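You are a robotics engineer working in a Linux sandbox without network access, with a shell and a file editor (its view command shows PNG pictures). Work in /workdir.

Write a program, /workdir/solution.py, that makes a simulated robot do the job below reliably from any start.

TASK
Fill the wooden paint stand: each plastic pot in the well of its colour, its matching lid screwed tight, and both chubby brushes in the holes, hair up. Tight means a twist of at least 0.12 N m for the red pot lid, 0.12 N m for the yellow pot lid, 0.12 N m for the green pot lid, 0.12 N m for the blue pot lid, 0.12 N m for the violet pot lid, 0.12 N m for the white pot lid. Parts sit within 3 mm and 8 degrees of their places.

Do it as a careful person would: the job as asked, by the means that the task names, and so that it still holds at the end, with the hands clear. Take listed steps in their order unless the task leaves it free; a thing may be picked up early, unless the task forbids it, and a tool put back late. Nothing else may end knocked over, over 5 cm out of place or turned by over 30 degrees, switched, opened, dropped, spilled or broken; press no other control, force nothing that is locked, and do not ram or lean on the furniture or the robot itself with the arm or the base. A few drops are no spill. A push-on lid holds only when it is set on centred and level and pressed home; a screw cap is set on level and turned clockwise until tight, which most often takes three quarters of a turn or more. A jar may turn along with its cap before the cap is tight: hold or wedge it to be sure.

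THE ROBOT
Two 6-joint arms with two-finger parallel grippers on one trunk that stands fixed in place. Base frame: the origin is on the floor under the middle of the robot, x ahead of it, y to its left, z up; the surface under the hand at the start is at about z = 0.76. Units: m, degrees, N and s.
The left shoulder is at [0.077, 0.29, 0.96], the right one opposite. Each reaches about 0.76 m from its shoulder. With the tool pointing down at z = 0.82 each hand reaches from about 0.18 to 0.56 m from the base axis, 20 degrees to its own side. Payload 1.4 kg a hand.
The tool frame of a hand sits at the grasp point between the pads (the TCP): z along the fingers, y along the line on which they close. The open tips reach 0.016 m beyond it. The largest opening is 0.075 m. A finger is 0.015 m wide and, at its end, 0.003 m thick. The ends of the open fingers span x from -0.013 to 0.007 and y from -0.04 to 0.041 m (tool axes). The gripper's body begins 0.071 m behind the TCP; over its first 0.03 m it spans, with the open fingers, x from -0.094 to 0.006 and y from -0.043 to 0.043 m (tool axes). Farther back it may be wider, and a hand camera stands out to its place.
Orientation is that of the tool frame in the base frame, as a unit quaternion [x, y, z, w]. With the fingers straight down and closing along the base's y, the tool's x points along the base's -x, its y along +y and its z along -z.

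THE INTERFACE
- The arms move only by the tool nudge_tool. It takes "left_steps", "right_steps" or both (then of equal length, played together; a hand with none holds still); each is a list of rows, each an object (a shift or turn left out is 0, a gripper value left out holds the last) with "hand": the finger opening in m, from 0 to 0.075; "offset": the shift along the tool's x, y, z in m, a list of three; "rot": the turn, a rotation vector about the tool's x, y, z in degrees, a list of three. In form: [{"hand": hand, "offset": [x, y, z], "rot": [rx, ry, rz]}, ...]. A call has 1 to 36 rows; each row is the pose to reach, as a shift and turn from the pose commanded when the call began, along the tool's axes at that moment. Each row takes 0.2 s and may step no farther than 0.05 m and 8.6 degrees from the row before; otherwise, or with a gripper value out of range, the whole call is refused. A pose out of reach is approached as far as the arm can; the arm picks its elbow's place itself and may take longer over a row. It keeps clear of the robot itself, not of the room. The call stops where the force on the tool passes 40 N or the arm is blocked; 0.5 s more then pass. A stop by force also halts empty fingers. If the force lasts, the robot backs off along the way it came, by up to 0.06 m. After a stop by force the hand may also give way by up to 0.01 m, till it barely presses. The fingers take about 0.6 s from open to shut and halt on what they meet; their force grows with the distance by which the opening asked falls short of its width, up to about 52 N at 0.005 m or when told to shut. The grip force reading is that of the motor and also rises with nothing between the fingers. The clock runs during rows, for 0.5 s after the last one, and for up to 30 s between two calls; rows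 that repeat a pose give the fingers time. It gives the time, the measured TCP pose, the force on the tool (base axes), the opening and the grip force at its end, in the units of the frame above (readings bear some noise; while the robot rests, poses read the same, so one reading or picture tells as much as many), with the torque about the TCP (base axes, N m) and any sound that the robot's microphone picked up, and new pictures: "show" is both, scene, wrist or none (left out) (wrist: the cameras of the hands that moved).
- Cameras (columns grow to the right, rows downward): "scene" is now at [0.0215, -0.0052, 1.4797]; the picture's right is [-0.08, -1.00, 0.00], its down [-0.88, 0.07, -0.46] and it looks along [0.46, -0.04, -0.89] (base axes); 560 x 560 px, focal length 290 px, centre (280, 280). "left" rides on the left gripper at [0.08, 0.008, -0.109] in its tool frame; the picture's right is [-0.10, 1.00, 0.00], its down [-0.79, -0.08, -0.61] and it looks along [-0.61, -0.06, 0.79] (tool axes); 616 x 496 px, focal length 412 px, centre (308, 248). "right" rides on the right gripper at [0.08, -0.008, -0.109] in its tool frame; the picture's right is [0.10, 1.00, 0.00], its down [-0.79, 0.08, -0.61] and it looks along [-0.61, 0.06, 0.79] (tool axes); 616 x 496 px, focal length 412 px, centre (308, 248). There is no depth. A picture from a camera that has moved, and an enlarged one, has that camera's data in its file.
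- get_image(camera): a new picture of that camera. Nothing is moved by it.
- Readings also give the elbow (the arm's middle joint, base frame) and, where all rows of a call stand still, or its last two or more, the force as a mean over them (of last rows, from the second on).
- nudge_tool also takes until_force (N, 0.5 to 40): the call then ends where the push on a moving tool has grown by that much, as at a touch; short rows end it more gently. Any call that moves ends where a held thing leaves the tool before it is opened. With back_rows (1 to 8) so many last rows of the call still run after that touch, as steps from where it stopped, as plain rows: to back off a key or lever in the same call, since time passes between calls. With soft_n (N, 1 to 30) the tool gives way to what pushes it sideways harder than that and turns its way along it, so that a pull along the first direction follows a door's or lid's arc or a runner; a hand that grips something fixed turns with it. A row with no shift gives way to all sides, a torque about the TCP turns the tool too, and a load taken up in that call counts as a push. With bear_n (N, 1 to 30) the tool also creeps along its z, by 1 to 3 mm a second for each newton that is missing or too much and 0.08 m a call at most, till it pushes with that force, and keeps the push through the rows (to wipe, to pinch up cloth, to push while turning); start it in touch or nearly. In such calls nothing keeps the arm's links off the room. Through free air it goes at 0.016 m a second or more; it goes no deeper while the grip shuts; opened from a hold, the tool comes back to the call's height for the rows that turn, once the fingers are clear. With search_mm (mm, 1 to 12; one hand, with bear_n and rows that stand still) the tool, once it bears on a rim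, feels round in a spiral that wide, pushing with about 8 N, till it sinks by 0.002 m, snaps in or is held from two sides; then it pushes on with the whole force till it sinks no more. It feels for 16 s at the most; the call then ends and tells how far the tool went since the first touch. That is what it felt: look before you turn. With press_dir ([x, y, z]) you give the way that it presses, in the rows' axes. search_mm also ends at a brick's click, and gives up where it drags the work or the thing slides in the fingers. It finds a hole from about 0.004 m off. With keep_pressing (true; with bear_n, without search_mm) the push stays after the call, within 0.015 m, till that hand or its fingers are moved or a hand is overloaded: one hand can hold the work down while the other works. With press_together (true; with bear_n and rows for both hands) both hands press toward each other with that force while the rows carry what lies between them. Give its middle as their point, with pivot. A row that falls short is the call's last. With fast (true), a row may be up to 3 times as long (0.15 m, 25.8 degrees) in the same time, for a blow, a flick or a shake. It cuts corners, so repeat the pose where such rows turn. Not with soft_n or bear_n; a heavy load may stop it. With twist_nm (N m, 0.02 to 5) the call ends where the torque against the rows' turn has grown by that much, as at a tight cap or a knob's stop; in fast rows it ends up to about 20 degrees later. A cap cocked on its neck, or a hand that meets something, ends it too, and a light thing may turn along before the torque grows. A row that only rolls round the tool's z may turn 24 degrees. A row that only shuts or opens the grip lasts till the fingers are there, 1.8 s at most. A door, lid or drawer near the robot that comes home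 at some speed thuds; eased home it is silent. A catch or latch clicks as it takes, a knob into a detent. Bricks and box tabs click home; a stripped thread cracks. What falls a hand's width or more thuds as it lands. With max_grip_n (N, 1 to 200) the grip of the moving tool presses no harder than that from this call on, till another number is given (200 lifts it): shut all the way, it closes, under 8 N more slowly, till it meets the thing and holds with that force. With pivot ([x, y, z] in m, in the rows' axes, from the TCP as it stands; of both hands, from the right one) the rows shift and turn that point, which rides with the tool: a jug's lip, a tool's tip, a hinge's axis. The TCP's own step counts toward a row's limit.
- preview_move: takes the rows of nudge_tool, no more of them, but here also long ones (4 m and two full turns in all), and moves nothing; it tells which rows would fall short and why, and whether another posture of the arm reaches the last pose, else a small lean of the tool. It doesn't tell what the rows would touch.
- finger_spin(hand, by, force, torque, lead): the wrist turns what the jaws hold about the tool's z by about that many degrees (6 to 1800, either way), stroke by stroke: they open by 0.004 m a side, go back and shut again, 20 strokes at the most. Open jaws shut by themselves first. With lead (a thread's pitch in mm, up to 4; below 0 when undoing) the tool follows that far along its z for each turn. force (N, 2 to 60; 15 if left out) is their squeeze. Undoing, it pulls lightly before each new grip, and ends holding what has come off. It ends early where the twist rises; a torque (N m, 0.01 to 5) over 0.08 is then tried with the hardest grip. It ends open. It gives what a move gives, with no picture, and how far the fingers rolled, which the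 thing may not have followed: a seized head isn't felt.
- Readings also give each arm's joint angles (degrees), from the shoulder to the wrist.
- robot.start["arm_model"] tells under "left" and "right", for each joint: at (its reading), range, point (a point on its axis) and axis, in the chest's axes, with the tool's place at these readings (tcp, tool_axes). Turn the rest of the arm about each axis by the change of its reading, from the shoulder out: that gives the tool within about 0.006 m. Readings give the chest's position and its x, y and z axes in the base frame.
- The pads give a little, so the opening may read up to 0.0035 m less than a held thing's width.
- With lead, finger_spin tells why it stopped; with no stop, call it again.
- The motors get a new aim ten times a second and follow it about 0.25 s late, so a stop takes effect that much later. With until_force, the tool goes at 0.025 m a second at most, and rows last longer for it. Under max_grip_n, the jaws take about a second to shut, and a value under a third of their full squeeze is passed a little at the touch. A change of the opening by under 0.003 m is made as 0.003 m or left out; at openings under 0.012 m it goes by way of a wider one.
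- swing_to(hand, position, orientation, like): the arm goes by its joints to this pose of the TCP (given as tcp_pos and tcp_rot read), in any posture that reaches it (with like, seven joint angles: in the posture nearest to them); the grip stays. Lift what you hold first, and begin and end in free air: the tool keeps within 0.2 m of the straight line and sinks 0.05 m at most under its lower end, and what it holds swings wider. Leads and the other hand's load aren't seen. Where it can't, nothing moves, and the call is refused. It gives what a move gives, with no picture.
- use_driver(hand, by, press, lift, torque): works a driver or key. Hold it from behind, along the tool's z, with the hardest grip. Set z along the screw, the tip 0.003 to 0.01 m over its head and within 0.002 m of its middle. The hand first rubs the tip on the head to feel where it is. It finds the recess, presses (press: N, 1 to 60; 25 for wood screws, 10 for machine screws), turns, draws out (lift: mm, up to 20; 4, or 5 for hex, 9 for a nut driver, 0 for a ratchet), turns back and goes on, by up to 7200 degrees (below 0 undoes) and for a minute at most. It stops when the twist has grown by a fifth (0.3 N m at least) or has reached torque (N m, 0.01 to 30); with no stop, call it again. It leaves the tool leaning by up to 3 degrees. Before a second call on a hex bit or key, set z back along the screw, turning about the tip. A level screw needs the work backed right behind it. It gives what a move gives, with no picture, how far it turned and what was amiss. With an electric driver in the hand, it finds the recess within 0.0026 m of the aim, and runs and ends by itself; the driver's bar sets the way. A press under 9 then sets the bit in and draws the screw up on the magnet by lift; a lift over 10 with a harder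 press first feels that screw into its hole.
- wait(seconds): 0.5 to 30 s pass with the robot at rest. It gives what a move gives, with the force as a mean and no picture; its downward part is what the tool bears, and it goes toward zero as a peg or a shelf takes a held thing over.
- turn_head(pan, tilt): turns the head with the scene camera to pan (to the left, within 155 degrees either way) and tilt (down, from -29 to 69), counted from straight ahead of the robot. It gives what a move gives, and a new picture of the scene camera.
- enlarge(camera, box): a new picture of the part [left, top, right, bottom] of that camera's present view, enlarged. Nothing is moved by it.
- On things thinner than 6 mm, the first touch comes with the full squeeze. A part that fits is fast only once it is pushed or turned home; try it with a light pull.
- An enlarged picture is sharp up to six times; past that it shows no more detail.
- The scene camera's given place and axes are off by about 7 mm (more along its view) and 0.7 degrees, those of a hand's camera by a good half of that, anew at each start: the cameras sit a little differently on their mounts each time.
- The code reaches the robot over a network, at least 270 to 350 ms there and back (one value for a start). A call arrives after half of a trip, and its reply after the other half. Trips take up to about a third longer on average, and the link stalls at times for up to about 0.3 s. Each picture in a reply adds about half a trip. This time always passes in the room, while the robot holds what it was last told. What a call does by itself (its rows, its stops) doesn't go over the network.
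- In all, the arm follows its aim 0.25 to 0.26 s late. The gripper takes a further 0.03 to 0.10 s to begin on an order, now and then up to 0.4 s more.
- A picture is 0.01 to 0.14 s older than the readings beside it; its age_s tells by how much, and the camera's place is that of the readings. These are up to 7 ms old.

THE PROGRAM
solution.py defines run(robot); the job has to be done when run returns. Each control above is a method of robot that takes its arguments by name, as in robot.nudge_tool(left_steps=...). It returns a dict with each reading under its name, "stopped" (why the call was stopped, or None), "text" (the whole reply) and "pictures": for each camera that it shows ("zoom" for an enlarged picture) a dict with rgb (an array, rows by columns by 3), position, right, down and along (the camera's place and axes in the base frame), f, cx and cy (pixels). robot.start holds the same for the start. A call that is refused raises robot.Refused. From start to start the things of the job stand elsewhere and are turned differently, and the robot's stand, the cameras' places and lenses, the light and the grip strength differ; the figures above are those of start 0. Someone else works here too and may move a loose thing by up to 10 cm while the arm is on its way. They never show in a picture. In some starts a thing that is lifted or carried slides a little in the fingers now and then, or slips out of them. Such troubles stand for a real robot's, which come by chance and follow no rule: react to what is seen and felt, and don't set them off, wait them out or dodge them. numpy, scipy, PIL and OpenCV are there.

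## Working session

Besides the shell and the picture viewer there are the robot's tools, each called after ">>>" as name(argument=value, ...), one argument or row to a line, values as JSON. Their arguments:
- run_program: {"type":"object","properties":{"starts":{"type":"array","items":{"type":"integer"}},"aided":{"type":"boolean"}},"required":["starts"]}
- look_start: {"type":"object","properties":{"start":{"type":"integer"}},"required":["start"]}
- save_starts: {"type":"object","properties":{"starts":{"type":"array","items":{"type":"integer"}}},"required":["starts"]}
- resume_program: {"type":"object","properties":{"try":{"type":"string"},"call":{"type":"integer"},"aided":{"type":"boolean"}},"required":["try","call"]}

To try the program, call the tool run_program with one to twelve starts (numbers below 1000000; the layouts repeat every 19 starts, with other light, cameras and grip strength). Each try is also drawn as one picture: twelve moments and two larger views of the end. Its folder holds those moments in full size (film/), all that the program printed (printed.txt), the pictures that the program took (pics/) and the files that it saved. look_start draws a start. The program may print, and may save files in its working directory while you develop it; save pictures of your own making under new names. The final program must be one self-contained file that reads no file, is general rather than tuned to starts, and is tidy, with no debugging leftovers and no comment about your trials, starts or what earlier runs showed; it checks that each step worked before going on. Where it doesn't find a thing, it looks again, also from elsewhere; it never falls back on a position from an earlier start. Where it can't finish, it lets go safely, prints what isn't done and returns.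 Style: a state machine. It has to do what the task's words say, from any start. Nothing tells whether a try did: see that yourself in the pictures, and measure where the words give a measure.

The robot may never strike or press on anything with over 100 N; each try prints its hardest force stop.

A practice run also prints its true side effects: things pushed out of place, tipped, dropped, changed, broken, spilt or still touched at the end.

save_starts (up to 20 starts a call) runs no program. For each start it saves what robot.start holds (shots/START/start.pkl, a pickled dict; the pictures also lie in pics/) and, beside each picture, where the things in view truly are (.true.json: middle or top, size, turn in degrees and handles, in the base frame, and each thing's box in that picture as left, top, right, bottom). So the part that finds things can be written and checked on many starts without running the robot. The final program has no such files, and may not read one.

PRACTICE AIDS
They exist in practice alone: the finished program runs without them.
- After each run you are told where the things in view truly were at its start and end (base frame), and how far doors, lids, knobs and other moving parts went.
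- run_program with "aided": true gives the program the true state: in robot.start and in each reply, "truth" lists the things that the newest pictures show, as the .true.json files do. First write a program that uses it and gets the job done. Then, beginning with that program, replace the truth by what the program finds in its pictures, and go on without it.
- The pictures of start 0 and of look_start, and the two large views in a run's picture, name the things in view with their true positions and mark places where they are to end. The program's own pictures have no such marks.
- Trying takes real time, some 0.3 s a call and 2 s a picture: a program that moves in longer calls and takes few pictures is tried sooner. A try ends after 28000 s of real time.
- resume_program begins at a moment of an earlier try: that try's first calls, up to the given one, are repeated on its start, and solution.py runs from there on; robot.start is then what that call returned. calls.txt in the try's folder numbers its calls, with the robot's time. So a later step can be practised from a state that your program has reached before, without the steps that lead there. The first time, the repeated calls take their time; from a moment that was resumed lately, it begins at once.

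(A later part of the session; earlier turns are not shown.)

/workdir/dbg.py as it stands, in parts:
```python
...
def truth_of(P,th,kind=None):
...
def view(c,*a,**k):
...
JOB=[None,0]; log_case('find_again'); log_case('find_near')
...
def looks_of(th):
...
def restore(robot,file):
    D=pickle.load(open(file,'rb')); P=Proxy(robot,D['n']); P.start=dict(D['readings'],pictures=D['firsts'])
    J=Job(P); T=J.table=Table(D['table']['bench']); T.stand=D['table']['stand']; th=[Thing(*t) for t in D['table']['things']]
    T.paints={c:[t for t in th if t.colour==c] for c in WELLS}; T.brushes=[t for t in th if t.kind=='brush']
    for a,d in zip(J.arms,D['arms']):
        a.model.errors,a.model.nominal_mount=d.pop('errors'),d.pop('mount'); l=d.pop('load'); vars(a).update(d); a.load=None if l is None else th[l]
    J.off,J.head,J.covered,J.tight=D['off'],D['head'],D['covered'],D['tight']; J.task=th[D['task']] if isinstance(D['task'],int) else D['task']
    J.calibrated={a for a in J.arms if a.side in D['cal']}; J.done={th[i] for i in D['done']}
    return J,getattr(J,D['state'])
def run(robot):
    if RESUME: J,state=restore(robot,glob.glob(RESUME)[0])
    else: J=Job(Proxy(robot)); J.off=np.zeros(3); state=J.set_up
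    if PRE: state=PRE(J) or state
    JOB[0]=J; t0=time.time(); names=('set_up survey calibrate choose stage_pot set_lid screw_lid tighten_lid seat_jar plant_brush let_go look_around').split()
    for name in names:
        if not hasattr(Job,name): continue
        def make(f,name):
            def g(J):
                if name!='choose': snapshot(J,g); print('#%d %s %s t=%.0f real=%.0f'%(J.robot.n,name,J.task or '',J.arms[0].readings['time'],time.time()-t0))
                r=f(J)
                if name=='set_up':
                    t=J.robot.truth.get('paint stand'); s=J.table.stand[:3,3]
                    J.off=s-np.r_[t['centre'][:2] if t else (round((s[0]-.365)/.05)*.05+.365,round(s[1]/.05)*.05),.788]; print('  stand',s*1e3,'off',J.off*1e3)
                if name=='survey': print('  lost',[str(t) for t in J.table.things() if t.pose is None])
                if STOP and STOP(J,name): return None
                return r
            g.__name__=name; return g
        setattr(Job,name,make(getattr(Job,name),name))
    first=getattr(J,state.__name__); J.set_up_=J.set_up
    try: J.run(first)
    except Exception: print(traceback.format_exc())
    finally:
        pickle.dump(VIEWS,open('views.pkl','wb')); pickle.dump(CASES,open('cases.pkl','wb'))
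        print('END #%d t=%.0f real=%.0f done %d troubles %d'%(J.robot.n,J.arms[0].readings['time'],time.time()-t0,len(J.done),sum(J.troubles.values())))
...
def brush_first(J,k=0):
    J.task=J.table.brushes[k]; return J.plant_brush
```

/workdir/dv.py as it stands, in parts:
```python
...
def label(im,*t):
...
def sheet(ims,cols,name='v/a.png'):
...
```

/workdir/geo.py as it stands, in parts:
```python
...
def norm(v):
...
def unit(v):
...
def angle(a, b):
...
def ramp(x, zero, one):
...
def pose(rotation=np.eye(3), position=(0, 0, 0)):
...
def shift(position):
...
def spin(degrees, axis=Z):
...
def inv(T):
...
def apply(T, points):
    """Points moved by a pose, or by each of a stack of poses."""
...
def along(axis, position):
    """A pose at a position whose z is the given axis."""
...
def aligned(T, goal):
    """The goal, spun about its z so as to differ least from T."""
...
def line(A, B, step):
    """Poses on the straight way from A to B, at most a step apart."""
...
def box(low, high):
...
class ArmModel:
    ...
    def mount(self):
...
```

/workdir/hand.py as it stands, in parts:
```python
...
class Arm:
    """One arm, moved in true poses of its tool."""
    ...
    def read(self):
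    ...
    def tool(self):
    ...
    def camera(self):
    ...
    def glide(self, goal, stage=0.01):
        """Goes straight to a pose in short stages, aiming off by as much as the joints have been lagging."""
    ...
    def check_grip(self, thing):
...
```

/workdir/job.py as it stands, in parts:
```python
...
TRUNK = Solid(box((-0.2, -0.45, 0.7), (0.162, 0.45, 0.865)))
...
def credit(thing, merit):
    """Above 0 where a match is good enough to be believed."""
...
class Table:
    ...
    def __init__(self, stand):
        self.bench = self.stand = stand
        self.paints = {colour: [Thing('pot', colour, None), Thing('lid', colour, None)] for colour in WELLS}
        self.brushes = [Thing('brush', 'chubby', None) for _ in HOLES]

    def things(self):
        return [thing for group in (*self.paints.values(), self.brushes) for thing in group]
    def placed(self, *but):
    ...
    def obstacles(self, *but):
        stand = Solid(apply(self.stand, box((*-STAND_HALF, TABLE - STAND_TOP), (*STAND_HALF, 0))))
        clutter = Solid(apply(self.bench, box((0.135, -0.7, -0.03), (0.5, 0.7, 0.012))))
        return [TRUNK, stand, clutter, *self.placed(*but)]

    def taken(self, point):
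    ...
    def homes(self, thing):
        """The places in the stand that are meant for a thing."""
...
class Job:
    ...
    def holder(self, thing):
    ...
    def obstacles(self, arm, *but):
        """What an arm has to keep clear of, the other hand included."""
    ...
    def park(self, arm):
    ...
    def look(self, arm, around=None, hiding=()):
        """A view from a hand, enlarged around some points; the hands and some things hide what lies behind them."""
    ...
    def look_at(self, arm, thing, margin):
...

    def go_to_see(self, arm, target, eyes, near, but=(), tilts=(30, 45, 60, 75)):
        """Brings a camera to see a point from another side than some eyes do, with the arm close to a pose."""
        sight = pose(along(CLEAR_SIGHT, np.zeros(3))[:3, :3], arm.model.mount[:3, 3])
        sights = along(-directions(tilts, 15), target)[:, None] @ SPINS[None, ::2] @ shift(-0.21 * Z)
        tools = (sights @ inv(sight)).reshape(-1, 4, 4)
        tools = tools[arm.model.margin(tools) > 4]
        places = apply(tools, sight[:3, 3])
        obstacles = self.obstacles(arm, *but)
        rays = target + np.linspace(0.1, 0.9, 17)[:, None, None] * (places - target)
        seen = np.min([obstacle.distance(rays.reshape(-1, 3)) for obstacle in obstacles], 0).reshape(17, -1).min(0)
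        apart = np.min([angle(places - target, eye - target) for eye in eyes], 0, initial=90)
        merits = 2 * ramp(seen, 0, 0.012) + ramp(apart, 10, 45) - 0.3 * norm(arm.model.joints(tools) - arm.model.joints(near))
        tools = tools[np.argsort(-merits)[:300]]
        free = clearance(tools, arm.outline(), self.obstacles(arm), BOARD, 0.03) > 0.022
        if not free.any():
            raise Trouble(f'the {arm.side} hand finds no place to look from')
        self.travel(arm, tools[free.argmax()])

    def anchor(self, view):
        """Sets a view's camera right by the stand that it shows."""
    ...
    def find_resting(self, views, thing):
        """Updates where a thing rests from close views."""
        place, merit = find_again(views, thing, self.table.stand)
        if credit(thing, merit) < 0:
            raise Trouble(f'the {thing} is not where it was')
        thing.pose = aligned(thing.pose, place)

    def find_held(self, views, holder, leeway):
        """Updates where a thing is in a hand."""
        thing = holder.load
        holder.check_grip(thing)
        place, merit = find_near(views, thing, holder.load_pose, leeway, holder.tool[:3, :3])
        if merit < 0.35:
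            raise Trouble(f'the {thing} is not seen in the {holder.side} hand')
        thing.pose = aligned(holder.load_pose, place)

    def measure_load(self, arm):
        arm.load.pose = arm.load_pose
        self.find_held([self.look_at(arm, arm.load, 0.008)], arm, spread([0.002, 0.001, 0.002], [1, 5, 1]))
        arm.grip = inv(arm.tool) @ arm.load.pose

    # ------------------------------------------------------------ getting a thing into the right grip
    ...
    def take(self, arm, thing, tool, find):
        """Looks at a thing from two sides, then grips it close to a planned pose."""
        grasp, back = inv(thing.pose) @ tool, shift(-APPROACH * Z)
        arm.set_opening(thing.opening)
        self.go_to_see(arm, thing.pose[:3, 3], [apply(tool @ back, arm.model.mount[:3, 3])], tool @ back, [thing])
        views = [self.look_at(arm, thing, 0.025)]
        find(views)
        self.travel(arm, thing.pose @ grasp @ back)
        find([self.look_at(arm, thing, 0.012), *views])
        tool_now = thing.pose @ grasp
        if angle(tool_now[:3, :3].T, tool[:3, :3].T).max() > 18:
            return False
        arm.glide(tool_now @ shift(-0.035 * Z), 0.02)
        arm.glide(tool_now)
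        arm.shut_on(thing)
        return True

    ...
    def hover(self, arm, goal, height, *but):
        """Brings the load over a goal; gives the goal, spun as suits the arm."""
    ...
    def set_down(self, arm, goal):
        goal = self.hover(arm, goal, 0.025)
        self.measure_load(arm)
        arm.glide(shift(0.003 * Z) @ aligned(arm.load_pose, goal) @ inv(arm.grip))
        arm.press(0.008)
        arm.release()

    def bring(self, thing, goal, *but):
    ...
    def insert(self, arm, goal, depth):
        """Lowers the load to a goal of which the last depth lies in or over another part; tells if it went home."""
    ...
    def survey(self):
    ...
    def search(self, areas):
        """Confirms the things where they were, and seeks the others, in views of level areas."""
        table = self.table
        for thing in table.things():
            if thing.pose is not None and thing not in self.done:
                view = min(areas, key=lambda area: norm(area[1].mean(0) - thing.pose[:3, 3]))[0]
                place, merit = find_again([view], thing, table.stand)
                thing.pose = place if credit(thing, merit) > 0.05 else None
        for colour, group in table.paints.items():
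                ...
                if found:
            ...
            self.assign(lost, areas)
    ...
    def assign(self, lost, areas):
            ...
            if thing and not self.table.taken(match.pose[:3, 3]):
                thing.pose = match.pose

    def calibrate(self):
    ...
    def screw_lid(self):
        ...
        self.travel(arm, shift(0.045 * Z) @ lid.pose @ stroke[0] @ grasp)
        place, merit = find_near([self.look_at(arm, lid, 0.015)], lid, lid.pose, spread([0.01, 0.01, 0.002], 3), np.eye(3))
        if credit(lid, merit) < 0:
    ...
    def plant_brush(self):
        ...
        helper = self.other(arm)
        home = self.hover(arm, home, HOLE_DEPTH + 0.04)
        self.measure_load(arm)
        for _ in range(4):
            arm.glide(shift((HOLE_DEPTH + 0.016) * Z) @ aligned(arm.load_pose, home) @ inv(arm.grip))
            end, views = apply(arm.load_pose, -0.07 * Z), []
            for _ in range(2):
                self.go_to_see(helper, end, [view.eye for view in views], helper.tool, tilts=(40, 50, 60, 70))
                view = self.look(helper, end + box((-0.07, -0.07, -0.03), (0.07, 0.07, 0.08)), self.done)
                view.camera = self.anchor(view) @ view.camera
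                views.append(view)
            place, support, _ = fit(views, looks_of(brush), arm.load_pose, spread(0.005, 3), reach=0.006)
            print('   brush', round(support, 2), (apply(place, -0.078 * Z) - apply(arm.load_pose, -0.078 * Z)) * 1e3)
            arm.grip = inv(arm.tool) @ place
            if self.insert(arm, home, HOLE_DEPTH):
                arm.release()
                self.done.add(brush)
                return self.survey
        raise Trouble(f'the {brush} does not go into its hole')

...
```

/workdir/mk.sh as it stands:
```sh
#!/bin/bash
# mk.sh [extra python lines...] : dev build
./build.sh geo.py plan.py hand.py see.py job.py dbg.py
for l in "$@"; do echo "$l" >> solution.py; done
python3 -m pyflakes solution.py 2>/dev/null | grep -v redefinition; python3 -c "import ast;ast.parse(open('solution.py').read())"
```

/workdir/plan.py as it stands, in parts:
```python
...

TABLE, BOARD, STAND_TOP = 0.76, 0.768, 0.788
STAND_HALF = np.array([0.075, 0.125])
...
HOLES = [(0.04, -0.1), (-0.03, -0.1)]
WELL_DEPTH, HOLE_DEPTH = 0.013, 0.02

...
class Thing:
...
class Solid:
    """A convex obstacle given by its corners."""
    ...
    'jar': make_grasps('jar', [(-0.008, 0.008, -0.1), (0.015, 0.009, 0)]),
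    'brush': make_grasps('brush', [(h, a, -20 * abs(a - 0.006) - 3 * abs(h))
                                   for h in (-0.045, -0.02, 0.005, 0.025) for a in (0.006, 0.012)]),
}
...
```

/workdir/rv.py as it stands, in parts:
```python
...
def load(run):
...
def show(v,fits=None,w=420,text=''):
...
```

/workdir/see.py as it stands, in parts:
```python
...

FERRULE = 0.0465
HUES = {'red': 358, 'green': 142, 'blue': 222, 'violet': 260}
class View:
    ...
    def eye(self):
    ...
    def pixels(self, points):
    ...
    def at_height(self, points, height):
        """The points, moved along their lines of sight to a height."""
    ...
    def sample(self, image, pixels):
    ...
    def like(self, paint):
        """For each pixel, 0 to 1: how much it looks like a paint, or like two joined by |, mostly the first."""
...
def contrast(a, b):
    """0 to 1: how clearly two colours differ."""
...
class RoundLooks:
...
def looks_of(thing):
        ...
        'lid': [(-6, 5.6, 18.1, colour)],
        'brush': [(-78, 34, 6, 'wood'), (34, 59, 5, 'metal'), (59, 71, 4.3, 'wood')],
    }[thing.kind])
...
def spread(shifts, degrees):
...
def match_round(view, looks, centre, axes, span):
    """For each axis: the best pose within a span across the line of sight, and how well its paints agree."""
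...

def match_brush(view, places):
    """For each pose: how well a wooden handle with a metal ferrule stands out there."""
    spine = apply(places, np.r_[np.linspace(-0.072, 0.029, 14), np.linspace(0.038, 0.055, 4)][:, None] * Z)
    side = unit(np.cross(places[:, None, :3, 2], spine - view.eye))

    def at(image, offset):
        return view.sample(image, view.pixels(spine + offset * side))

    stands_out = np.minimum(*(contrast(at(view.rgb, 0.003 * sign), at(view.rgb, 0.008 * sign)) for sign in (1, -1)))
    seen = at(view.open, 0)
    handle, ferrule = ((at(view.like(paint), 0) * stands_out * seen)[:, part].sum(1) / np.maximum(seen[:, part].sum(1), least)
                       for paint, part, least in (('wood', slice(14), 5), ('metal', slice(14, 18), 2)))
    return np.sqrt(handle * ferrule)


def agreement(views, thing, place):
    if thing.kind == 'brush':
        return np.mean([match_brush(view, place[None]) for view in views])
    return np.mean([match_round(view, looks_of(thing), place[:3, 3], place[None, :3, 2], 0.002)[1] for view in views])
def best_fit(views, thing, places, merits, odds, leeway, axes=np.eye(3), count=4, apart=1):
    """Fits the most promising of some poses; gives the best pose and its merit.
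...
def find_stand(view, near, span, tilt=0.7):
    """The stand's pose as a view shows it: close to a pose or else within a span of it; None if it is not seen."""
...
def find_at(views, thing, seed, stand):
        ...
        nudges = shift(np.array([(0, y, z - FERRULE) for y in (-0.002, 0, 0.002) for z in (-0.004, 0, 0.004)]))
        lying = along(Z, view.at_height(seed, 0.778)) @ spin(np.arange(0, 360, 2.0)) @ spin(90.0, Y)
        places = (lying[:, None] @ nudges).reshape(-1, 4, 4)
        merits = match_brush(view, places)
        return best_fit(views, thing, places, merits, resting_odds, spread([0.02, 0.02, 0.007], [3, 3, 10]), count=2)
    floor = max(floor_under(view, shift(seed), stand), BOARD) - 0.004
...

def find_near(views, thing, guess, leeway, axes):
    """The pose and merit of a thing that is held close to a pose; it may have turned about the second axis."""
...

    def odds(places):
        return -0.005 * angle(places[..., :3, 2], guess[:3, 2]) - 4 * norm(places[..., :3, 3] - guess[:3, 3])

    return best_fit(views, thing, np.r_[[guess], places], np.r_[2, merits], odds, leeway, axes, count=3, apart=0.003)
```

>>> resume_program(
  try="021_start2",
  call=51,
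  aided=true,
)

```text
start 2: the program crashed; ended at 223 s after 57 calls; force stops 0; side effects: none; picture: runs/025_start2/film.png
truly, at the start (base frame, m): red paint pot middle [0.461, 0.356, 0.787], turned 59.0 degrees; yellow paint pot middle [0.359, 0.438, 0.787], turned 10.0 degrees; green paint pot middle [0.318, 0.256, 0.787], turned -175.0 degrees; blue paint pot middle [0.476, 0.289, 0.787], turned 36.0 degrees; violet paint pot middle [0.345, 0.381, 0.787], turned -25.0 degrees; white paint pot middle [0.473, 0.43, 0.787], turned -160.0 degrees; chubby paintbrush middle [0.397, 0.192, 0.784], turned -94.0 degrees; chubby paintbrush middle [0.407, -0.176, 0.784], turned -93.0 degrees; red pot lid middle [0.318, -0.223, 0.774], turned 175.0 degrees; yellow pot lid middle [0.475, -0.428, 0.772], turned 179.0 degrees; green pot lid middle [0.405, -0.241, 0.774], turned -7.0 degrees; blue pot lid middle [0.432, -0.318, 0.774], turned 113.0 degrees; violet pot lid middle [0.464, -0.257, 0.774], turned 92.0 degrees; white pot lid middle [0.34, -0.403, 0.774], turned 37.0 degrees; paint stand middle [0.415, 0.0, 0.774], turned -90.0 degrees; paint pot board middle [0.405, 0.305, 0.771], turned -94.0 degrees
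truly, at the end (base frame, m): red paint pot middle [0.461, 0.356, 0.787], turned 59.0 degrees; yellow paint pot middle [0.359, 0.438, 0.787], turned 10.0 degrees; green paint pot middle [0.318, 0.256, 0.787], turned -175.0 degrees; blue paint pot middle [0.476, 0.289, 0.787], turned 36.0 degrees; violet paint pot middle [0.345, 0.381, 0.787], turned -25.0 degrees; white paint pot middle [0.473, 0.43, 0.787], turned -160.0 degrees; chubby paintbrush middle [0.397, 0.192, 0.784], turned -94.0 degrees; chubby paintbrush middle [0.407, -0.176, 0.784], turned -93.0 degrees; red pot lid middle [0.318, -0.223, 0.774], turned 175.0 degrees; green pot lid middle [0.405, -0.241, 0.774], turned -7.0 degrees; blue pot lid middle [0.432, -0.318, 0.774], turned 113.0 degrees; violet pot lid middle [0.464, -0.257, 0.774], turned 92.0 degrees; paint stand middle [0.415, 0.0, 0.774], turned -90.0 degrees; lid board middle [0.402, -0.287, 0.771], turned -93.0 degrees; grass painting middle [0.611, -0.001, 0.76], its own corners [[0.537, 0.103, 0.76], [0.54, -0.108, 0.76], [0.688, -0.105, 0.76], [0.687, 0.105, 0.76]], 100% lying open; bottle cap middle [0.57, 0.2, 0.766], turned -90.0 degrees
55 57 0 180
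61 63 50 -90
66 68 65 -100
71 73 60 -100
76 78 60 -100
81 83 45 180
86 88 20 -90
91 93 20 -90
96 98 12 -90
101 103 22 180
106 108 30 -90
Traceback (most recent call last):
  File "solution.py", line 1564, in run
    first=getattr(J,state.__name__); J.set_up_=J.set_up
AttributeError: 'Job' object has no attribute '<lambda>'
```

```bash
cd /workdir && cat > t19.py <<'E'
from rv import *
V=load('025')
off=np.array([.0040,.0045,0]); 
D=pickle.load(open(glob.glob('runs/021*/state_0051*')[0],'rb')); off=D['off']; print(off)
P=along(apply(spin(-3.),X),np.array([0.407,-0.176,0.784])+off)
sheet([show(V[n],[(('brush','chubby'),P,0)] if k else [],w=616,text=str(n)) for n in (57,63,73,78) for k in (0,)],2)
E
python3 t19.py
```

```text
[0. 0. 0.]
```

View /workdir/v/a.png

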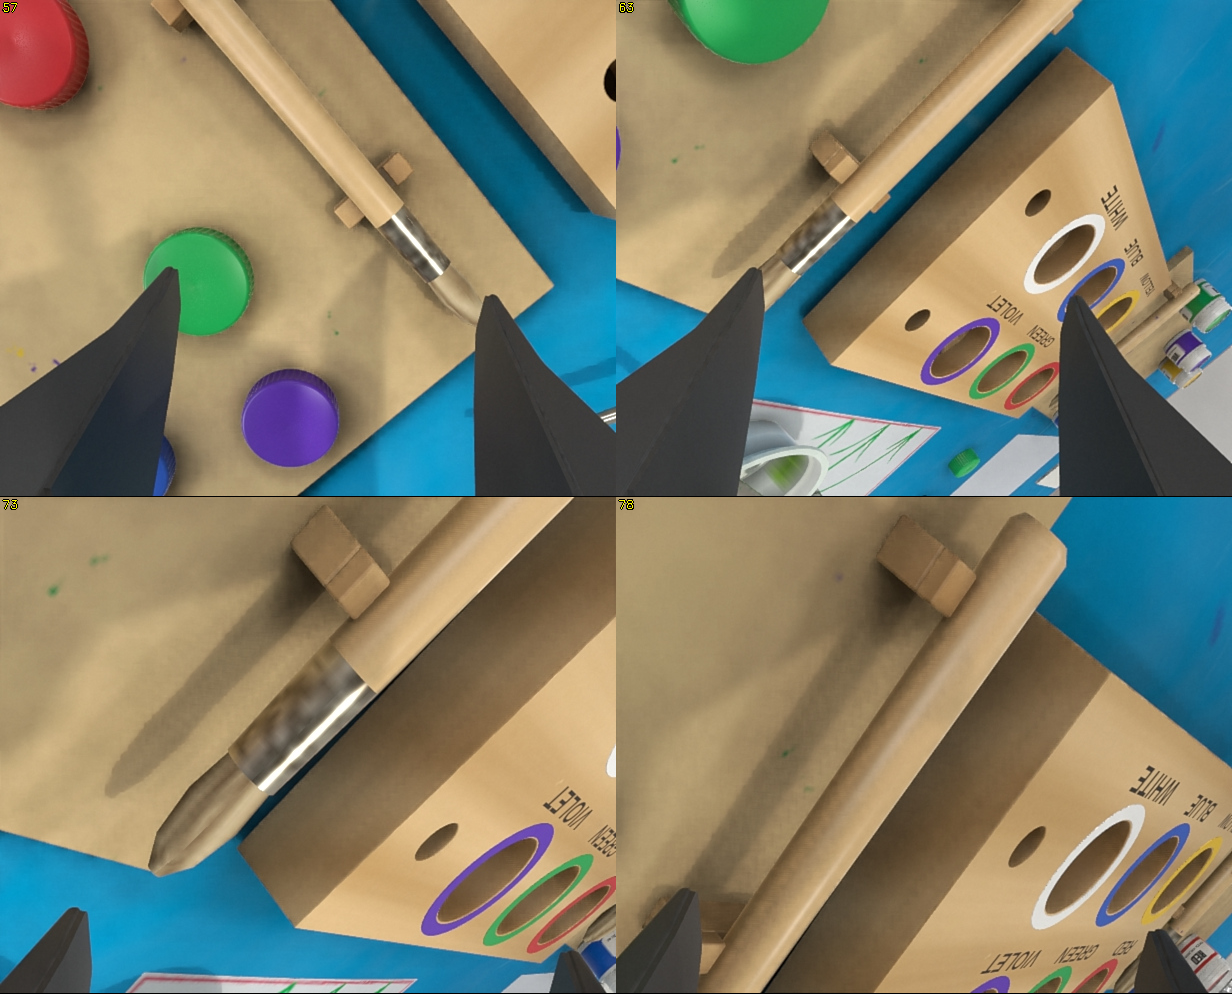

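```bash
cd /workdir && cat > t19.py <<'E'
from rv import *
V=load('025')
D=pickle.load(open(glob.glob('runs/021*/state_0051*')[0],'rb')); off=D['off']; print(off*1e3)
d=apply(spin(-3.),X); c=np.array([0.407,-0.176,0.784])+off
ims=[]
for n in (55,57,68,73,78,88,93):
    v=V[n]; s=unit(np.cross(d,v.eye-c))
    a,b=np.meshgrid(np.arange(-90,90,1/7)/1e3,np.arange(-18,18,1/4)/1e3)
    im=(v.sample(v.rgb,v.pixels(c+a[...,None]*d+b[...,None]*s))[...,::-1]*255).astype(np.uint8).copy()
    for k in range(-90,91,10):
        x=(k+90)*7; cv2.line(im,(x,0),(x,8),(0,0,255)); cv2.putText(im,str(k),(x-8,20),0,.35,(0,0,255))
    for k in (-6,0,6): im[(k+18)*4,::14]=(255,0,0)
    ims.append(label(im,'   %d'%n))
cv2.imwrite('v/a.png',np.vstack(ims))
E
python3 t19.py
```

```text
[3.96 4.43 0.  ]
```

View /workdir/v/a.png

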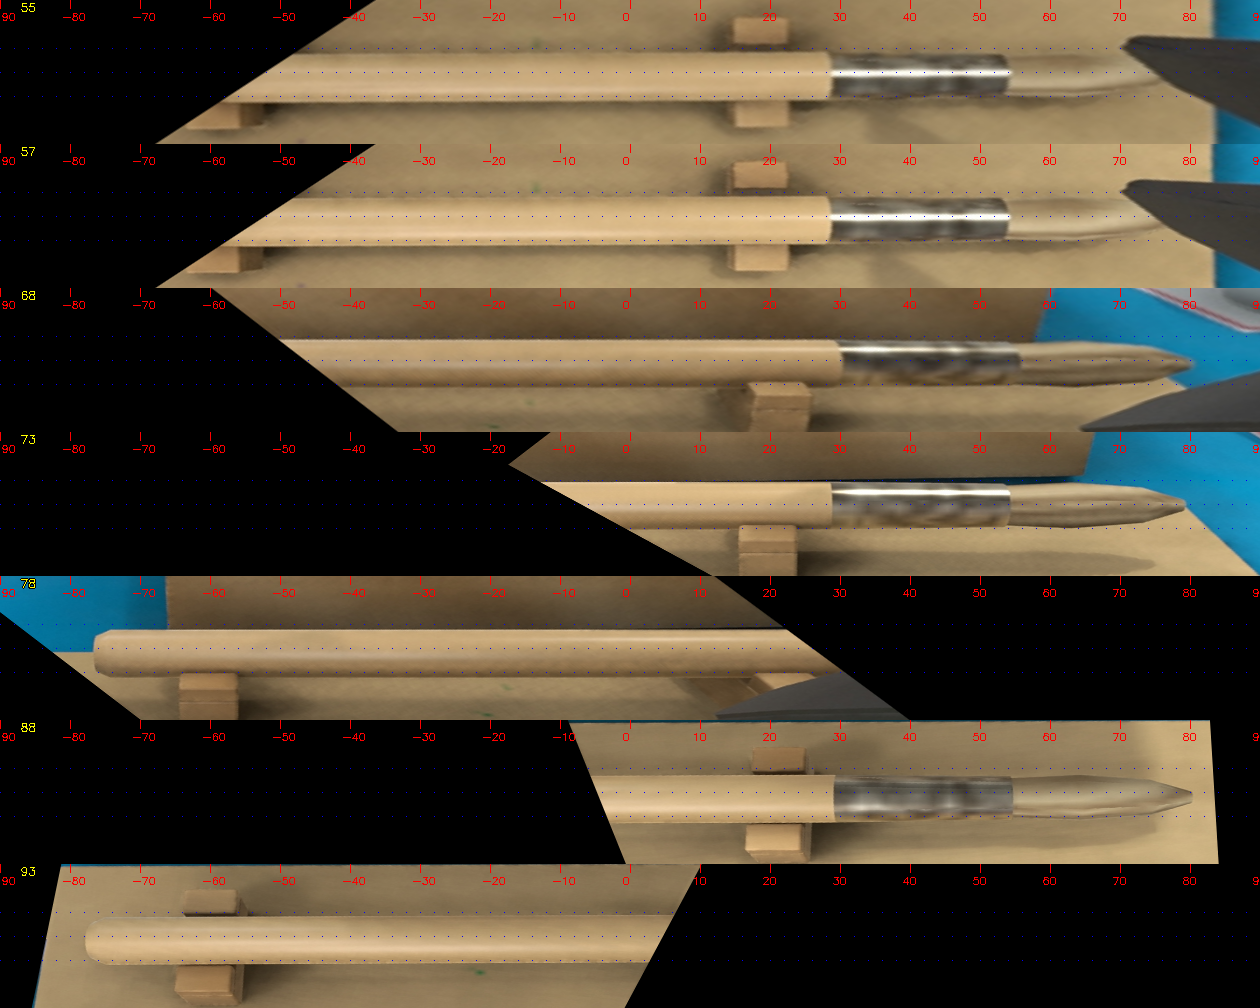

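```bash
cd /workdir && cat > t20.py <<'E'
from rv import *
V=load('025')
D=pickle.load(open(glob.glob('runs/021*/state_0051*')[0],'rb')); S=D['table']['stand']
ims=[]
for n in (98,103,108):
    v=V[n]; h=apply(S,[-.03,-.1,0]); s=find_stand(V[n-2],S,0.03,.3); h=apply(s,[-.03,-.1,0]); print(n,angle(v.eye-h,Z),unit((v.eye-h)[:2]),(s-S)[:3,3]*1e3)
    a,b=np.meshgrid(np.arange(-10,10,1/20)/1e3,np.arange(-10,10,1/20)/1e3)
    u=unit((v.eye-h)*[1,1,0]); w=np.cross(Z,u)
    im=(v.sample(v.rgb,v.pixels(h+a[...,None]*u+b[...,None]*w))[...,::-1]**.6*255).astype(np.uint8).copy()
    for k in range(-10,11,2):
        x=(k+10)*20; cv2.line(im,(x,0),(x,8),(0,0,255)); cv2.putText(im,str(k),(x-8,20),0,.35,(0,0,255))
    ims.append(im)
cv2.imwrite('v/a.png',np.hstack(ims))
E
python3 t20.py
```

```text
98 12.198979511630217 [ 0. -1.] [-0.53  0.4  -0.34]
103 21.522994626602298 [-1.    0.02] [0.21 1.02 0.39]
108 29.423233914500987 [-0.01 -1.  ] [ 0.65 -0.28 -0.77]
```

View /workdir/v/a.png

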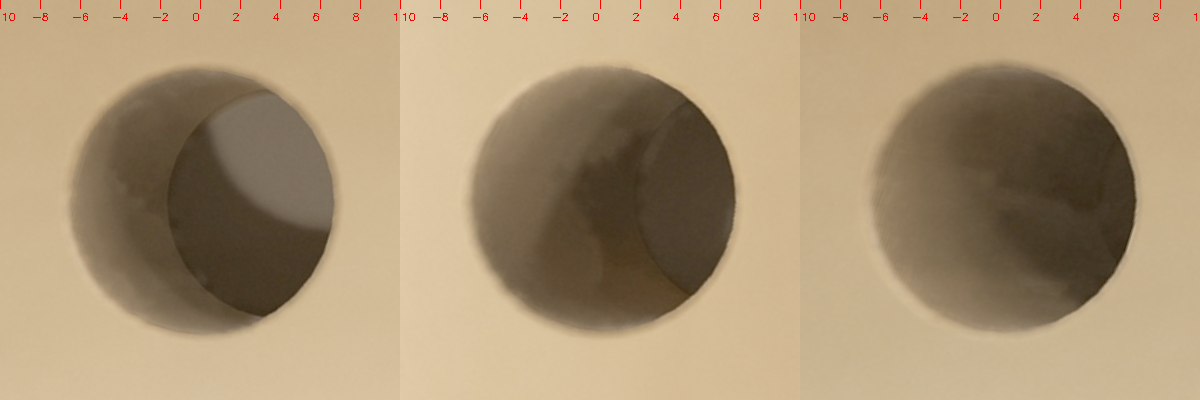

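```bash
cd /workdir && python3 - <<'E'
s=open('plan.py').read()
s=s.replace("WELL_DEPTH, HOLE_DEPTH = 0.013, 0.02","WELL_DEPTH, HOLE_DEPTH = 0.013, 0.022")
s=s.replace("TABLE, BOARD, STAND_TOP = 0.76, 0.768, 0.788","TABLE, BOARD, ON_RESTS, STAND_TOP = 0.76, 0.768, 0.784, 0.788")
s=s.replace("for h in (-0.045, -0.02, 0.005, 0.025) for a","for h in (-0.04, -0.02, 0, 0.042) for a")
s=s.replace("-20 * abs(a - 0.006) - 3 * abs(h))","-20 * abs(a - 0.006) - 5 * abs(h))")
open('plan.py','w').write(s)
s=open('see.py').read()
s=s.replace("FERRULE = 0.0465","FERRULE = 0.041")
s=s.replace("'brush': [(-78, 34, 6, 'wood'), (34, 59, 5, 'metal'), (59, 71, 4.3, 'wood')],","'brush': [(-78, -76.5, 5, 'wood'), (-76.5, 28, 5.9, 'wood'), (28, 53.5, 5.5, 'metal'), (53.5, 68, 5.2, 'wood')],")
s=s.replace("np.linspace(-0.072, 0.029, 14), np.linspace(0.038, 0.055, 4)","np.linspace(-0.072, 0.024, 14), np.linspace(0.032, 0.05, 4)")
s=s.replace("view.at_height(seed, 0.778)","view.at_height(seed, ON_RESTS)")
s=s.replace("spread([0.02, 0.02, 0.007], [3, 3, 10])","spread([0.02, 0.02, 0.007], [1.5, 1.5, 10])")
open('see.py','w').write(s)
s=open('job.py').read()
s=s.replace("""        self.brushes = [Thing('brush', 'chubby', None) for _ in HOLES]
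""","""        self.brushes = [Thing('brush', 'chubby', None) for _ in HOLES]
        self.rests = {}
""")
s=s.replace("""        return [TRUNK, stand, clutter, *self.placed(*but)]
""","""        return [TRUNK, stand, clutter, *(rest for pair in self.rests.values() for rest in pair), *self.placed(*but)]

    def note(self, thing, place):
        \"\"\"Records where a thing rests; under a brush that lies high there are two wooden rests.\"\"\"
        thing.pose = place
        if thing.kind == 'brush' and place is not None and abs(place[2, 3] - ON_RESTS) < 0.007:
            block = apply(aligned(spin(90.0, Y) @ spin(0.0), spin(0.0)), np.zeros(3))
            frame = pose(np.array([place[:3, 2], np.cross(Z, place[:3, 2]), Z]).T, place[:3, 3] * [1, 1, 0])
            self.rests[thing] = [Solid(apply(frame, box((x - 0.005, -0.015, TABLE), (x + 0.005, 0.015, 0.782)))) for x in (-0.061, 0.019)]
""")
s=s.replace("            block = apply(aligned(spin(90.0, Y) @ spin(0.0), spin(0.0)), np.zeros(3))\n","")
s=s.replace("""        thing.pose = aligned(thing.pose, place)

    def find_held""","""        self.table.note(thing, aligned(thing.pose, place))

    def find_held""")
s=s.replace("thing.pose = place if credit(thing, merit) > 0.05 else None","table.note(thing, place if credit(thing, merit) > 0.05 else None)")
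s=s.replace("                thing.pose = match.pose\n","                self.table.note(thing, match.pose)\n")
s=s.replace("""    def go_to_see(self, arm, target, eyes, near, but=(), tilts=(30, 45, 60, 75)):
        \"\"\"Brings a camera to see a point from another side than some eyes do, with the arm close to a pose.\"\"\"
""","""    def go_to_see(self, arm, thing, target, eyes, near, tilts=(30, 45, 60, 75)):
        \"\"\"Brings a camera to see a point of a thing from another side than some eyes do, with the arm close to a pose.\"\"\"
""")
s=s.replace("""        obstacles = self.obstacles(arm, *but)
        rays =""","""        obstacles = self.obstacles(arm, thing)
        rays =""")
s=s.replace("""        apart = np.min([angle(places - target, eye - target) for eye in eyes], 0, initial=90)
""","""        flat = np.eye(3) - np.outer(thing.pose[:3, 2], thing.pose[:3, 2]) * (thing.kind == 'brush')
        apart = np.min([angle((places - target) @ flat, (eye - target) @ flat) for eye in eyes], 0, initial=90)
""")
s=s.replace("self.go_to_see(arm, thing.pose[:3, 3], [apply(tool @ back, arm.model.mount[:3, 3])], tool @ back, [thing])","self.go_to_see(arm, thing, thing.pose[:3, 3], [apply(tool @ back, arm.model.mount[:3, 3])], tool @ back)")
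s=s.replace("self.go_to_see(helper, end, [view.eye for view in views], helper.tool, tilts=(40, 50, 60, 70))","self.go_to_see(helper, brush, end, [view.eye for view in views], helper.tool, (40, 50, 60, 70))")
open('job.py','w').write(s)
s=open('dbg.py').read()
s=s.replace("    J.calibrated={a","    [T.note(b,b.pose) for b in T.brushes if not any(a.load is b for a in J.arms)]\n    J.calibrated={a")
s=s.replace("    J.task=J.table.brushes[k]; return J.plant_brush","    J.task=J.table.brushes[k]; J.survey(); return J.plant_brush")
open('dbg.py','w').write(s)
E
./mk.sh "RESUME='/workdir/runs/021*/state_0051*.pkl'" "PRE=brush_first" "STOP=lambda J,n:len(J.done)>0 or sum(J.troubles.values())>0"; sed -i 's/^    if PRE: state=PRE(J) or state$/    JOB[0]=J\n    if PRE: state=PRE(J) or state/' dbg.py; ./mk.sh "RESUME='/workdir/runs/021*/state_0051*.pkl'" "PRE=brush_first" "STOP=lambda J,n:len(J.done)>0 or sum(J.troubles.values())>0"
```

```text
(no output)
```

>>> resume_program(
  try="021_start2",
  call=51,
  aided=true,
)

```text
start 2: the program ran to its end; ended at 212 s after 41 calls; force stops 0; side effects: none; picture: runs/026_start2/film.png
truly, at the start (base frame, m): red paint pot middle [0.461, 0.356, 0.787], turned 59.0 degrees; yellow paint pot middle [0.359, 0.438, 0.787], turned 10.0 degrees; green paint pot middle [0.318, 0.256, 0.787], turned -175.0 degrees; blue paint pot middle [0.476, 0.289, 0.787], turned 36.0 degrees; violet paint pot middle [0.345, 0.381, 0.787], turned -25.0 degrees; white paint pot middle [0.473, 0.43, 0.787], turned -160.0 degrees; chubby paintbrush middle [0.397, 0.192, 0.784], turned -94.0 degrees; chubby paintbrush middle [0.407, -0.176, 0.784], turned -93.0 degrees; red pot lid middle [0.318, -0.223, 0.774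], turned 175.0 degrees; yellow pot lid middle [0.475, -0.428, 0.772], turned 179.0 degrees; green pot lid middle [0.405, -0.241, 0.774], turned -7.0 degrees; blue pot lid middle [0.432, -0.318, 0.774], turned 113.0 degrees; violet pot lid middle [0.464, -0.257, 0.774], turned 92.0 degrees; white pot lid middle [0.34, -0.403, 0.774], turned 37.0 degrees; paint stand middle [0.415, 0.0, 0.774], turned -90.0 degrees; paint pot board middle [0.405, 0.305, 0.771], turned -94.0 degrees
truly, at the end (base frame, m): red paint pot middle [0.461, 0.356, 0.787], turned 59.0 degrees; yellow paint pot middle [0.359, 0.438, 0.787], turned 10.0 degrees; green paint pot middle [0.318, 0.256, 0.787], turned -175.0 degrees; blue paint pot middle [0.476, 0.289, 0.787], turned 36.0 degrees; violet paint pot middle [0.345, 0.381, 0.787], turned -25.0 degrees; white paint pot middle [0.473, 0.43, 0.787], turned -160.0 degrees; chubby paintbrush middle [0.397, 0.192, 0.784], turned -94.0 degrees; chubby paintbrush middle [0.452, -0.101, 0.845], turned -38.0 degrees; red pot lid middle [0.318, -0.223, 0.774], turned 175.0 degrees; yellow pot lid middle [0.475, -0.428, 0.772], turned 179.0 degrees; green pot lid middle [0.405, -0.241, 0.774], turned -7.0 degrees; blue pot lid middle [0.432, -0.318, 0.774], turned 113.0 degrees; violet pot lid middle [0.464, -0.257, 0.774], turned 92.0 degrees; white pot lid middle [0.34, -0.403, 0.774], turned 37.0 degrees; paint stand middle [0.415, 0.0, 0.774], turned -90.0 degrees; wide flat paintbrush middle [0.563, -0.119, 0.794], turned 64.0 degrees
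#54 plant_brush chubby brush t=136 real=0
  #59 rest chubby brush 1 [ 411.5 -173.1  784.4] m0.83 err [ 0.6 -1.5  0.4] tilt 92/90
  #62 rest chubby brush 2 [ 411.6 -173.   784.2] m0.82 err [ 0.7 -1.4  0.2] tilt 90/90
  #69 take right chubby brush grip [41.  -0.  16.6] lean -83/0.0 w 10.1
  #72 held right chubby brush 1 moved [ 1.6 -0.2  0.1] 5.0 deg m0.65 err [-1.  -0.3  1.7] tilt 87/91
  #76 held right chubby brush 1 moved [-0.7  0.   1. ] 1.1 deg m0.73 err [ 0.1  1.1 -2.5] tilt 1/5
  #83 anchor [ 0.8  3.  -0.8] [-0.2 -0.1  0.2]
  #86 anchor [ 2.   2.7 -0.2] [-0.1 -0.1  0.3]
   brush 0.78 [ 0.9 -5.3  4.1]
  #90 INSERT right chubby brush True [1.6 3.5 2. ] tilt 2.0 grip [37.8 -2.3 17.7] lean -81/0.3 w 10.1
END #92 t=212 real=36 done 1 troubles 0
```

```bash
cd /workdir && python3 rv.py 026 59-92; cat runs/026*/calls.txt | tail -24 | tr '\n' ';'
```

```text
69 167.8 s nudge_tool;70 169.9 s nudge_tool;71 171.2 s wait;72 171.6 s enlarge;73 177.7 s nudge_tool;74 179.1 s nudge_tool;75 180.5 s wait;76 180.8 s enlarge;77 182.5 s nudge_tool;78 183.7 s nudge_tool;79 184.8 s nudge_tool;80 191.1 s nudge_tool;81 193.1 s nudge_tool;82 194.5 s wait;83 194.9 s enlarge;84 198.3 s nudge_tool;85 199.7 s wait;86 200.1 s enlarge;87 201.7 s nudge_tool;88 202.9 s nudge_tool;89 204.2 s nudge_tool;90 207.9 s nudge_tool;91 209.3 s nudge_tool;92 211.6 s nudge_tool;
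```

View /workdir/v/a.png

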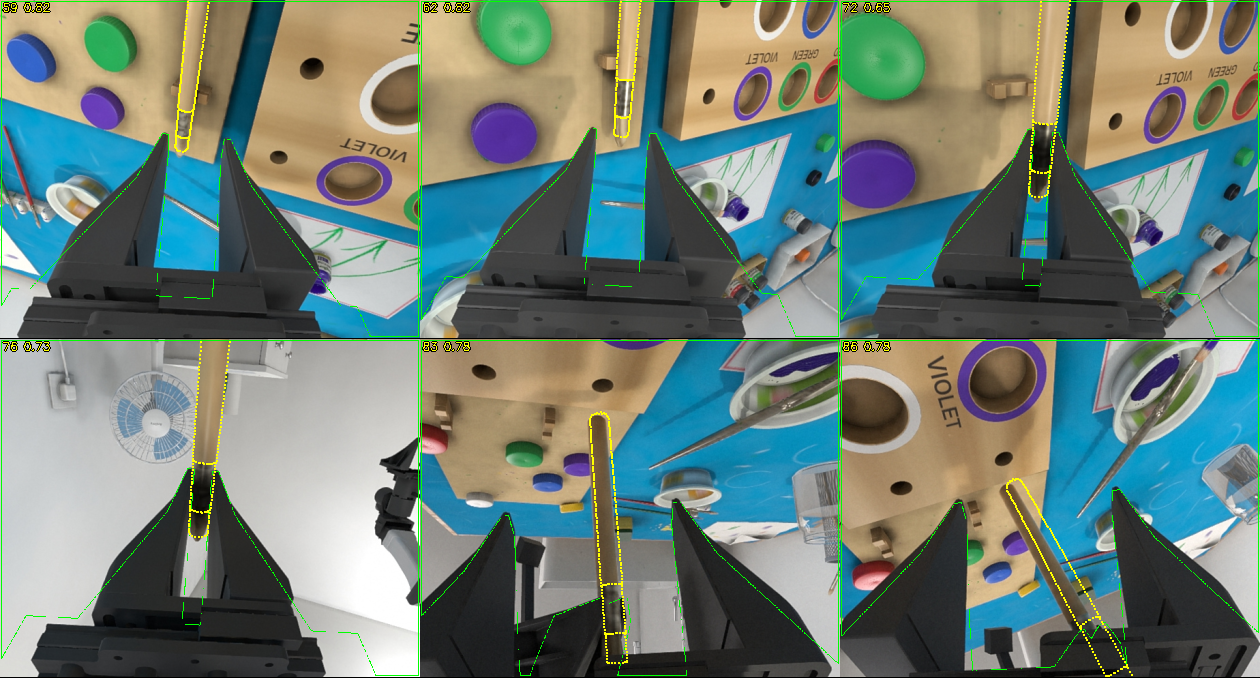

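View /workdir/runs/026_start2/film.png

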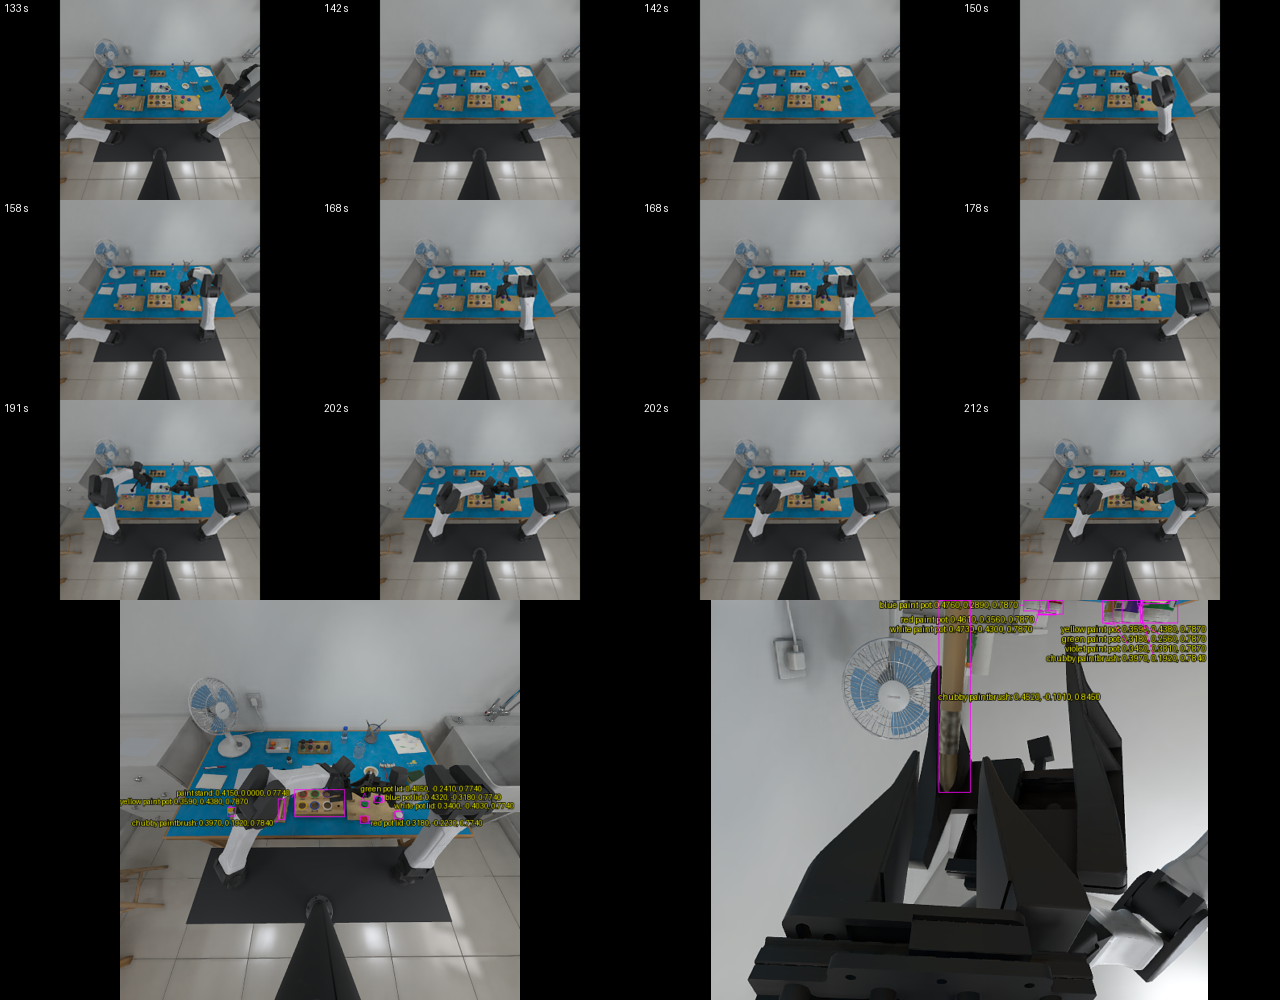

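```bash
cd /workdir && python3 - <<'E'
s=open('see.py').read()
a=s.index("def match_brush"); b=s.index("def agreement")
s=s[:a]+'''def match_brush(view, places):
    """For each pose: how well a wooden handle with a metal ferrule stands out there."""
    spine = apply(places, np.r_[-0.075, np.linspace(-0.072, 0.024, 13), np.linspace(0.032, 0.05, 4)][:, None] * Z)
    side = unit(np.cross(places[:, None, :3, 2], spine - view.eye))
    side[:, 0] = places[:, :3, 2]

    def at(image, offset):
        return view.sample(image, view.pixels(spine + offset * side))

    flanks = [contrast(at(view.rgb, 0.003 * sign), at(view.rgb, 0.008 * sign)) for sign in (1, -1)]
    flanks[0][:, 0] = 1
    seen = at(view.open, 0)
    handle, ferrule = (((at(view.like(paint), 0) * np.minimum(*flanks) - 0.3) * seen)[:, part].sum(1) / np.maximum(seen[:, part].sum(1), least)
                       for paint, part, least in (('wood', slice(14), 5), ('metal', slice(14, 18), 2)))
    return np.sqrt(np.maximum((handle + 0.3) * (ferrule + 0.3), 0))


'''+s[b:]
a=s.index("def find_near"); b=s.index("    def odds(places):",a)
s=s[:a]+'''def find_near(views, thing, guess, leeway, hand):
    """The pose and merit of a thing that is held close to a pose; it may have turned between the pads of a hand."""
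    axes, pads = hand[:3, :3], hand @ shift(0.01 * Z)
    if thing.kind == 'brush':
        slides = np.array([a * axes[:, 1] + b * np.cross(axes[:, 1], guess[:3, 2]) + c * guess[:3, 2] for a, b, c in product(
            np.linspace(-1, 1, 5) * leeway[1], np.linspace(-0.005, 0.005, 5), np.linspace(-0.016, 0.016, 9))])
        places = (shift(slides)[:, None] @ pads @ spin(np.arange(-24, 25, 1.5), Y) @ inv(pads) @ guess).reshape(-1, 4, 4)
        merits = np.mean([match_brush(view, places) for view in views], 0)
    else:
        turned = pads @ spin(np.arange(-24, 25, 3.0), Y) @ inv(pads) @ guess
        places, merits = match_round(views[0], looks_of(thing), guess[:3, 3], turned[:, :3, 2], 0.01)

'''+s[b:]
s=s.replace("    return best_fit(views, thing, np.r_[[guess], places], np.r_[2, merits], odds, leeway, axes, count=3, apart=0.003)","    return best_fit(views, thing, np.r_[[guess], places], np.r_[2, merits], odds, leeway, axes, count=3, apart=0.003)")
open('see.py','w').write(s)
s=open('job.py').read()
s=s.replace("holder.load_pose, leeway, holder.tool[:3, :3])","holder.load_pose, leeway, holder.tool)")
s=s.replace("spread([0.01, 0.01, 0.002], 3), np.eye(3))","spread([0.01, 0.01, 0.002], 3), arm.tool @ shift(0.045 * Z))")
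s=s.replace("""        arm.load.pose = arm.load_pose
        self.find_held([self.look_at(arm, arm.load, 0.008)], arm, spread([0.002, 0.001, 0.002], [1, 5, 1]))
        arm.grip = inv(arm.tool) @ arm.load.pose
""","""        \"\"\"Checks the grip; a brush lies in line with the hand's camera, which cannot tell how it has turned.\"\"\"
        arm.check_grip(arm.load)
        arm.load.pose = arm.load_pose
        if arm.load.kind != 'brush':
            self.find_held([self.look_at(arm, arm.load, 0.008)], arm, spread([0.002, 0.001, 0.002], [1, 5, 1]))
            arm.grip = inv(arm.tool) @ arm.load.pose
""")
s=s.replace("ramp(apart, 10, 45) - 0.3 * norm(","1.5 * ramp(90 - np.abs(90 - apart), 10, 60) - 0.3 * norm(")
s=s.replace("""        apart = np.min([angle((places - target) @ flat, (eye - target) @ flat) for eye in eyes], 0, initial=90)
""","""        apart = 90 - np.abs(90 - angle((places - target) @ flat, (eye - target) @ flat))
""").replace("1.5 * ramp(90 - np.abs(90 - apart), 10, 60)","1.5 * ramp(apart, 10, 60)")
s=s.replace("def go_to_see(self, arm, thing, target, eyes, near","def go_to_see(self, arm, thing, target, eye, near").replace("from another side than some eyes do","from another side than an eye does")
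s=s.replace("[apply(tool @ back, arm.model.mount[:3, 3])], tool @ back)","apply(tool @ back, arm.model.mount[:3, 3]), tool @ back)")
a=s.index("        home = self.hover(arm, home, HOLE_DEPTH + 0.04)"); b=s.index("                arm.release()\n                self.done.add(brush)")
s=s[:a]+'''        home = self.hover(arm, home, HOLE_DEPTH + 0.04)
        for _ in range(5):
            arm.glide(shift((HOLE_DEPTH + 0.016) * Z) @ aligned(arm.load_pose, home) @ inv(arm.grip))
            end, eye, views = apply(arm.load_pose, -0.07 * Z), arm.camera[:3, 3], []
            for _ in range(2):
                self.go_to_see(helper, brush, end, eye, helper.tool, (40, 50, 60, 70))
                view = self.look(helper, end + box((-0.07, -0.07, -0.03), (0.07, 0.07, 0.08)), self.done)
                view.camera = self.anchor(view) @ view.camera
                eye = view.eye
                views.append(view)
            self.find_held(views, arm, spread(0.004, 3))
            surprise = norm(apply(brush.pose, -0.07 * Z) - end)
            arm.grip = inv(arm.tool) @ brush.pose
            if surprise > 0.012:
                continue
            self.park(helper)
            if self.insert(arm, home, HOLE_DEPTH):
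'''+s[b:]
open('job.py','w').write(s)
s=open('dbg.py').read()
s+='''
_release=Arm.release
def release(arm):
    th=arm.load; _release(arm)
    if th.kind in('brush','jar') and th.pose[0,3]>JOB[0].table.stand[0,3]-.07 and th.pose[2,3]<.86 and JOB[0].robot.truth:
        P=JOB[0].robot; P.get_image(camera=arm.side); t=truth_of(P,th)
        if t: print('  SEATED',th,'off',min([(t['centre']+JOB[0].off-h[:3,3])*1e3 for h in JOB[0].table.homes(th)],key=norm),'tilt',t['tilt'])
Arm.release=release
'''
open('dbg.py','w').write(s)
E
./mk.sh "RESUME='/workdir/runs/021*/state_0051*.pkl'" "PRE=brush_first" "STOP=lambda J,n:len(J.done)>1 or sum(J.troubles.values())>0" "_c=Job.choose
def choose(J):
    J.task=J.table.brushes[1]; return J.plant_brush
Job.choose=choose"
```

```text
(no output)
```

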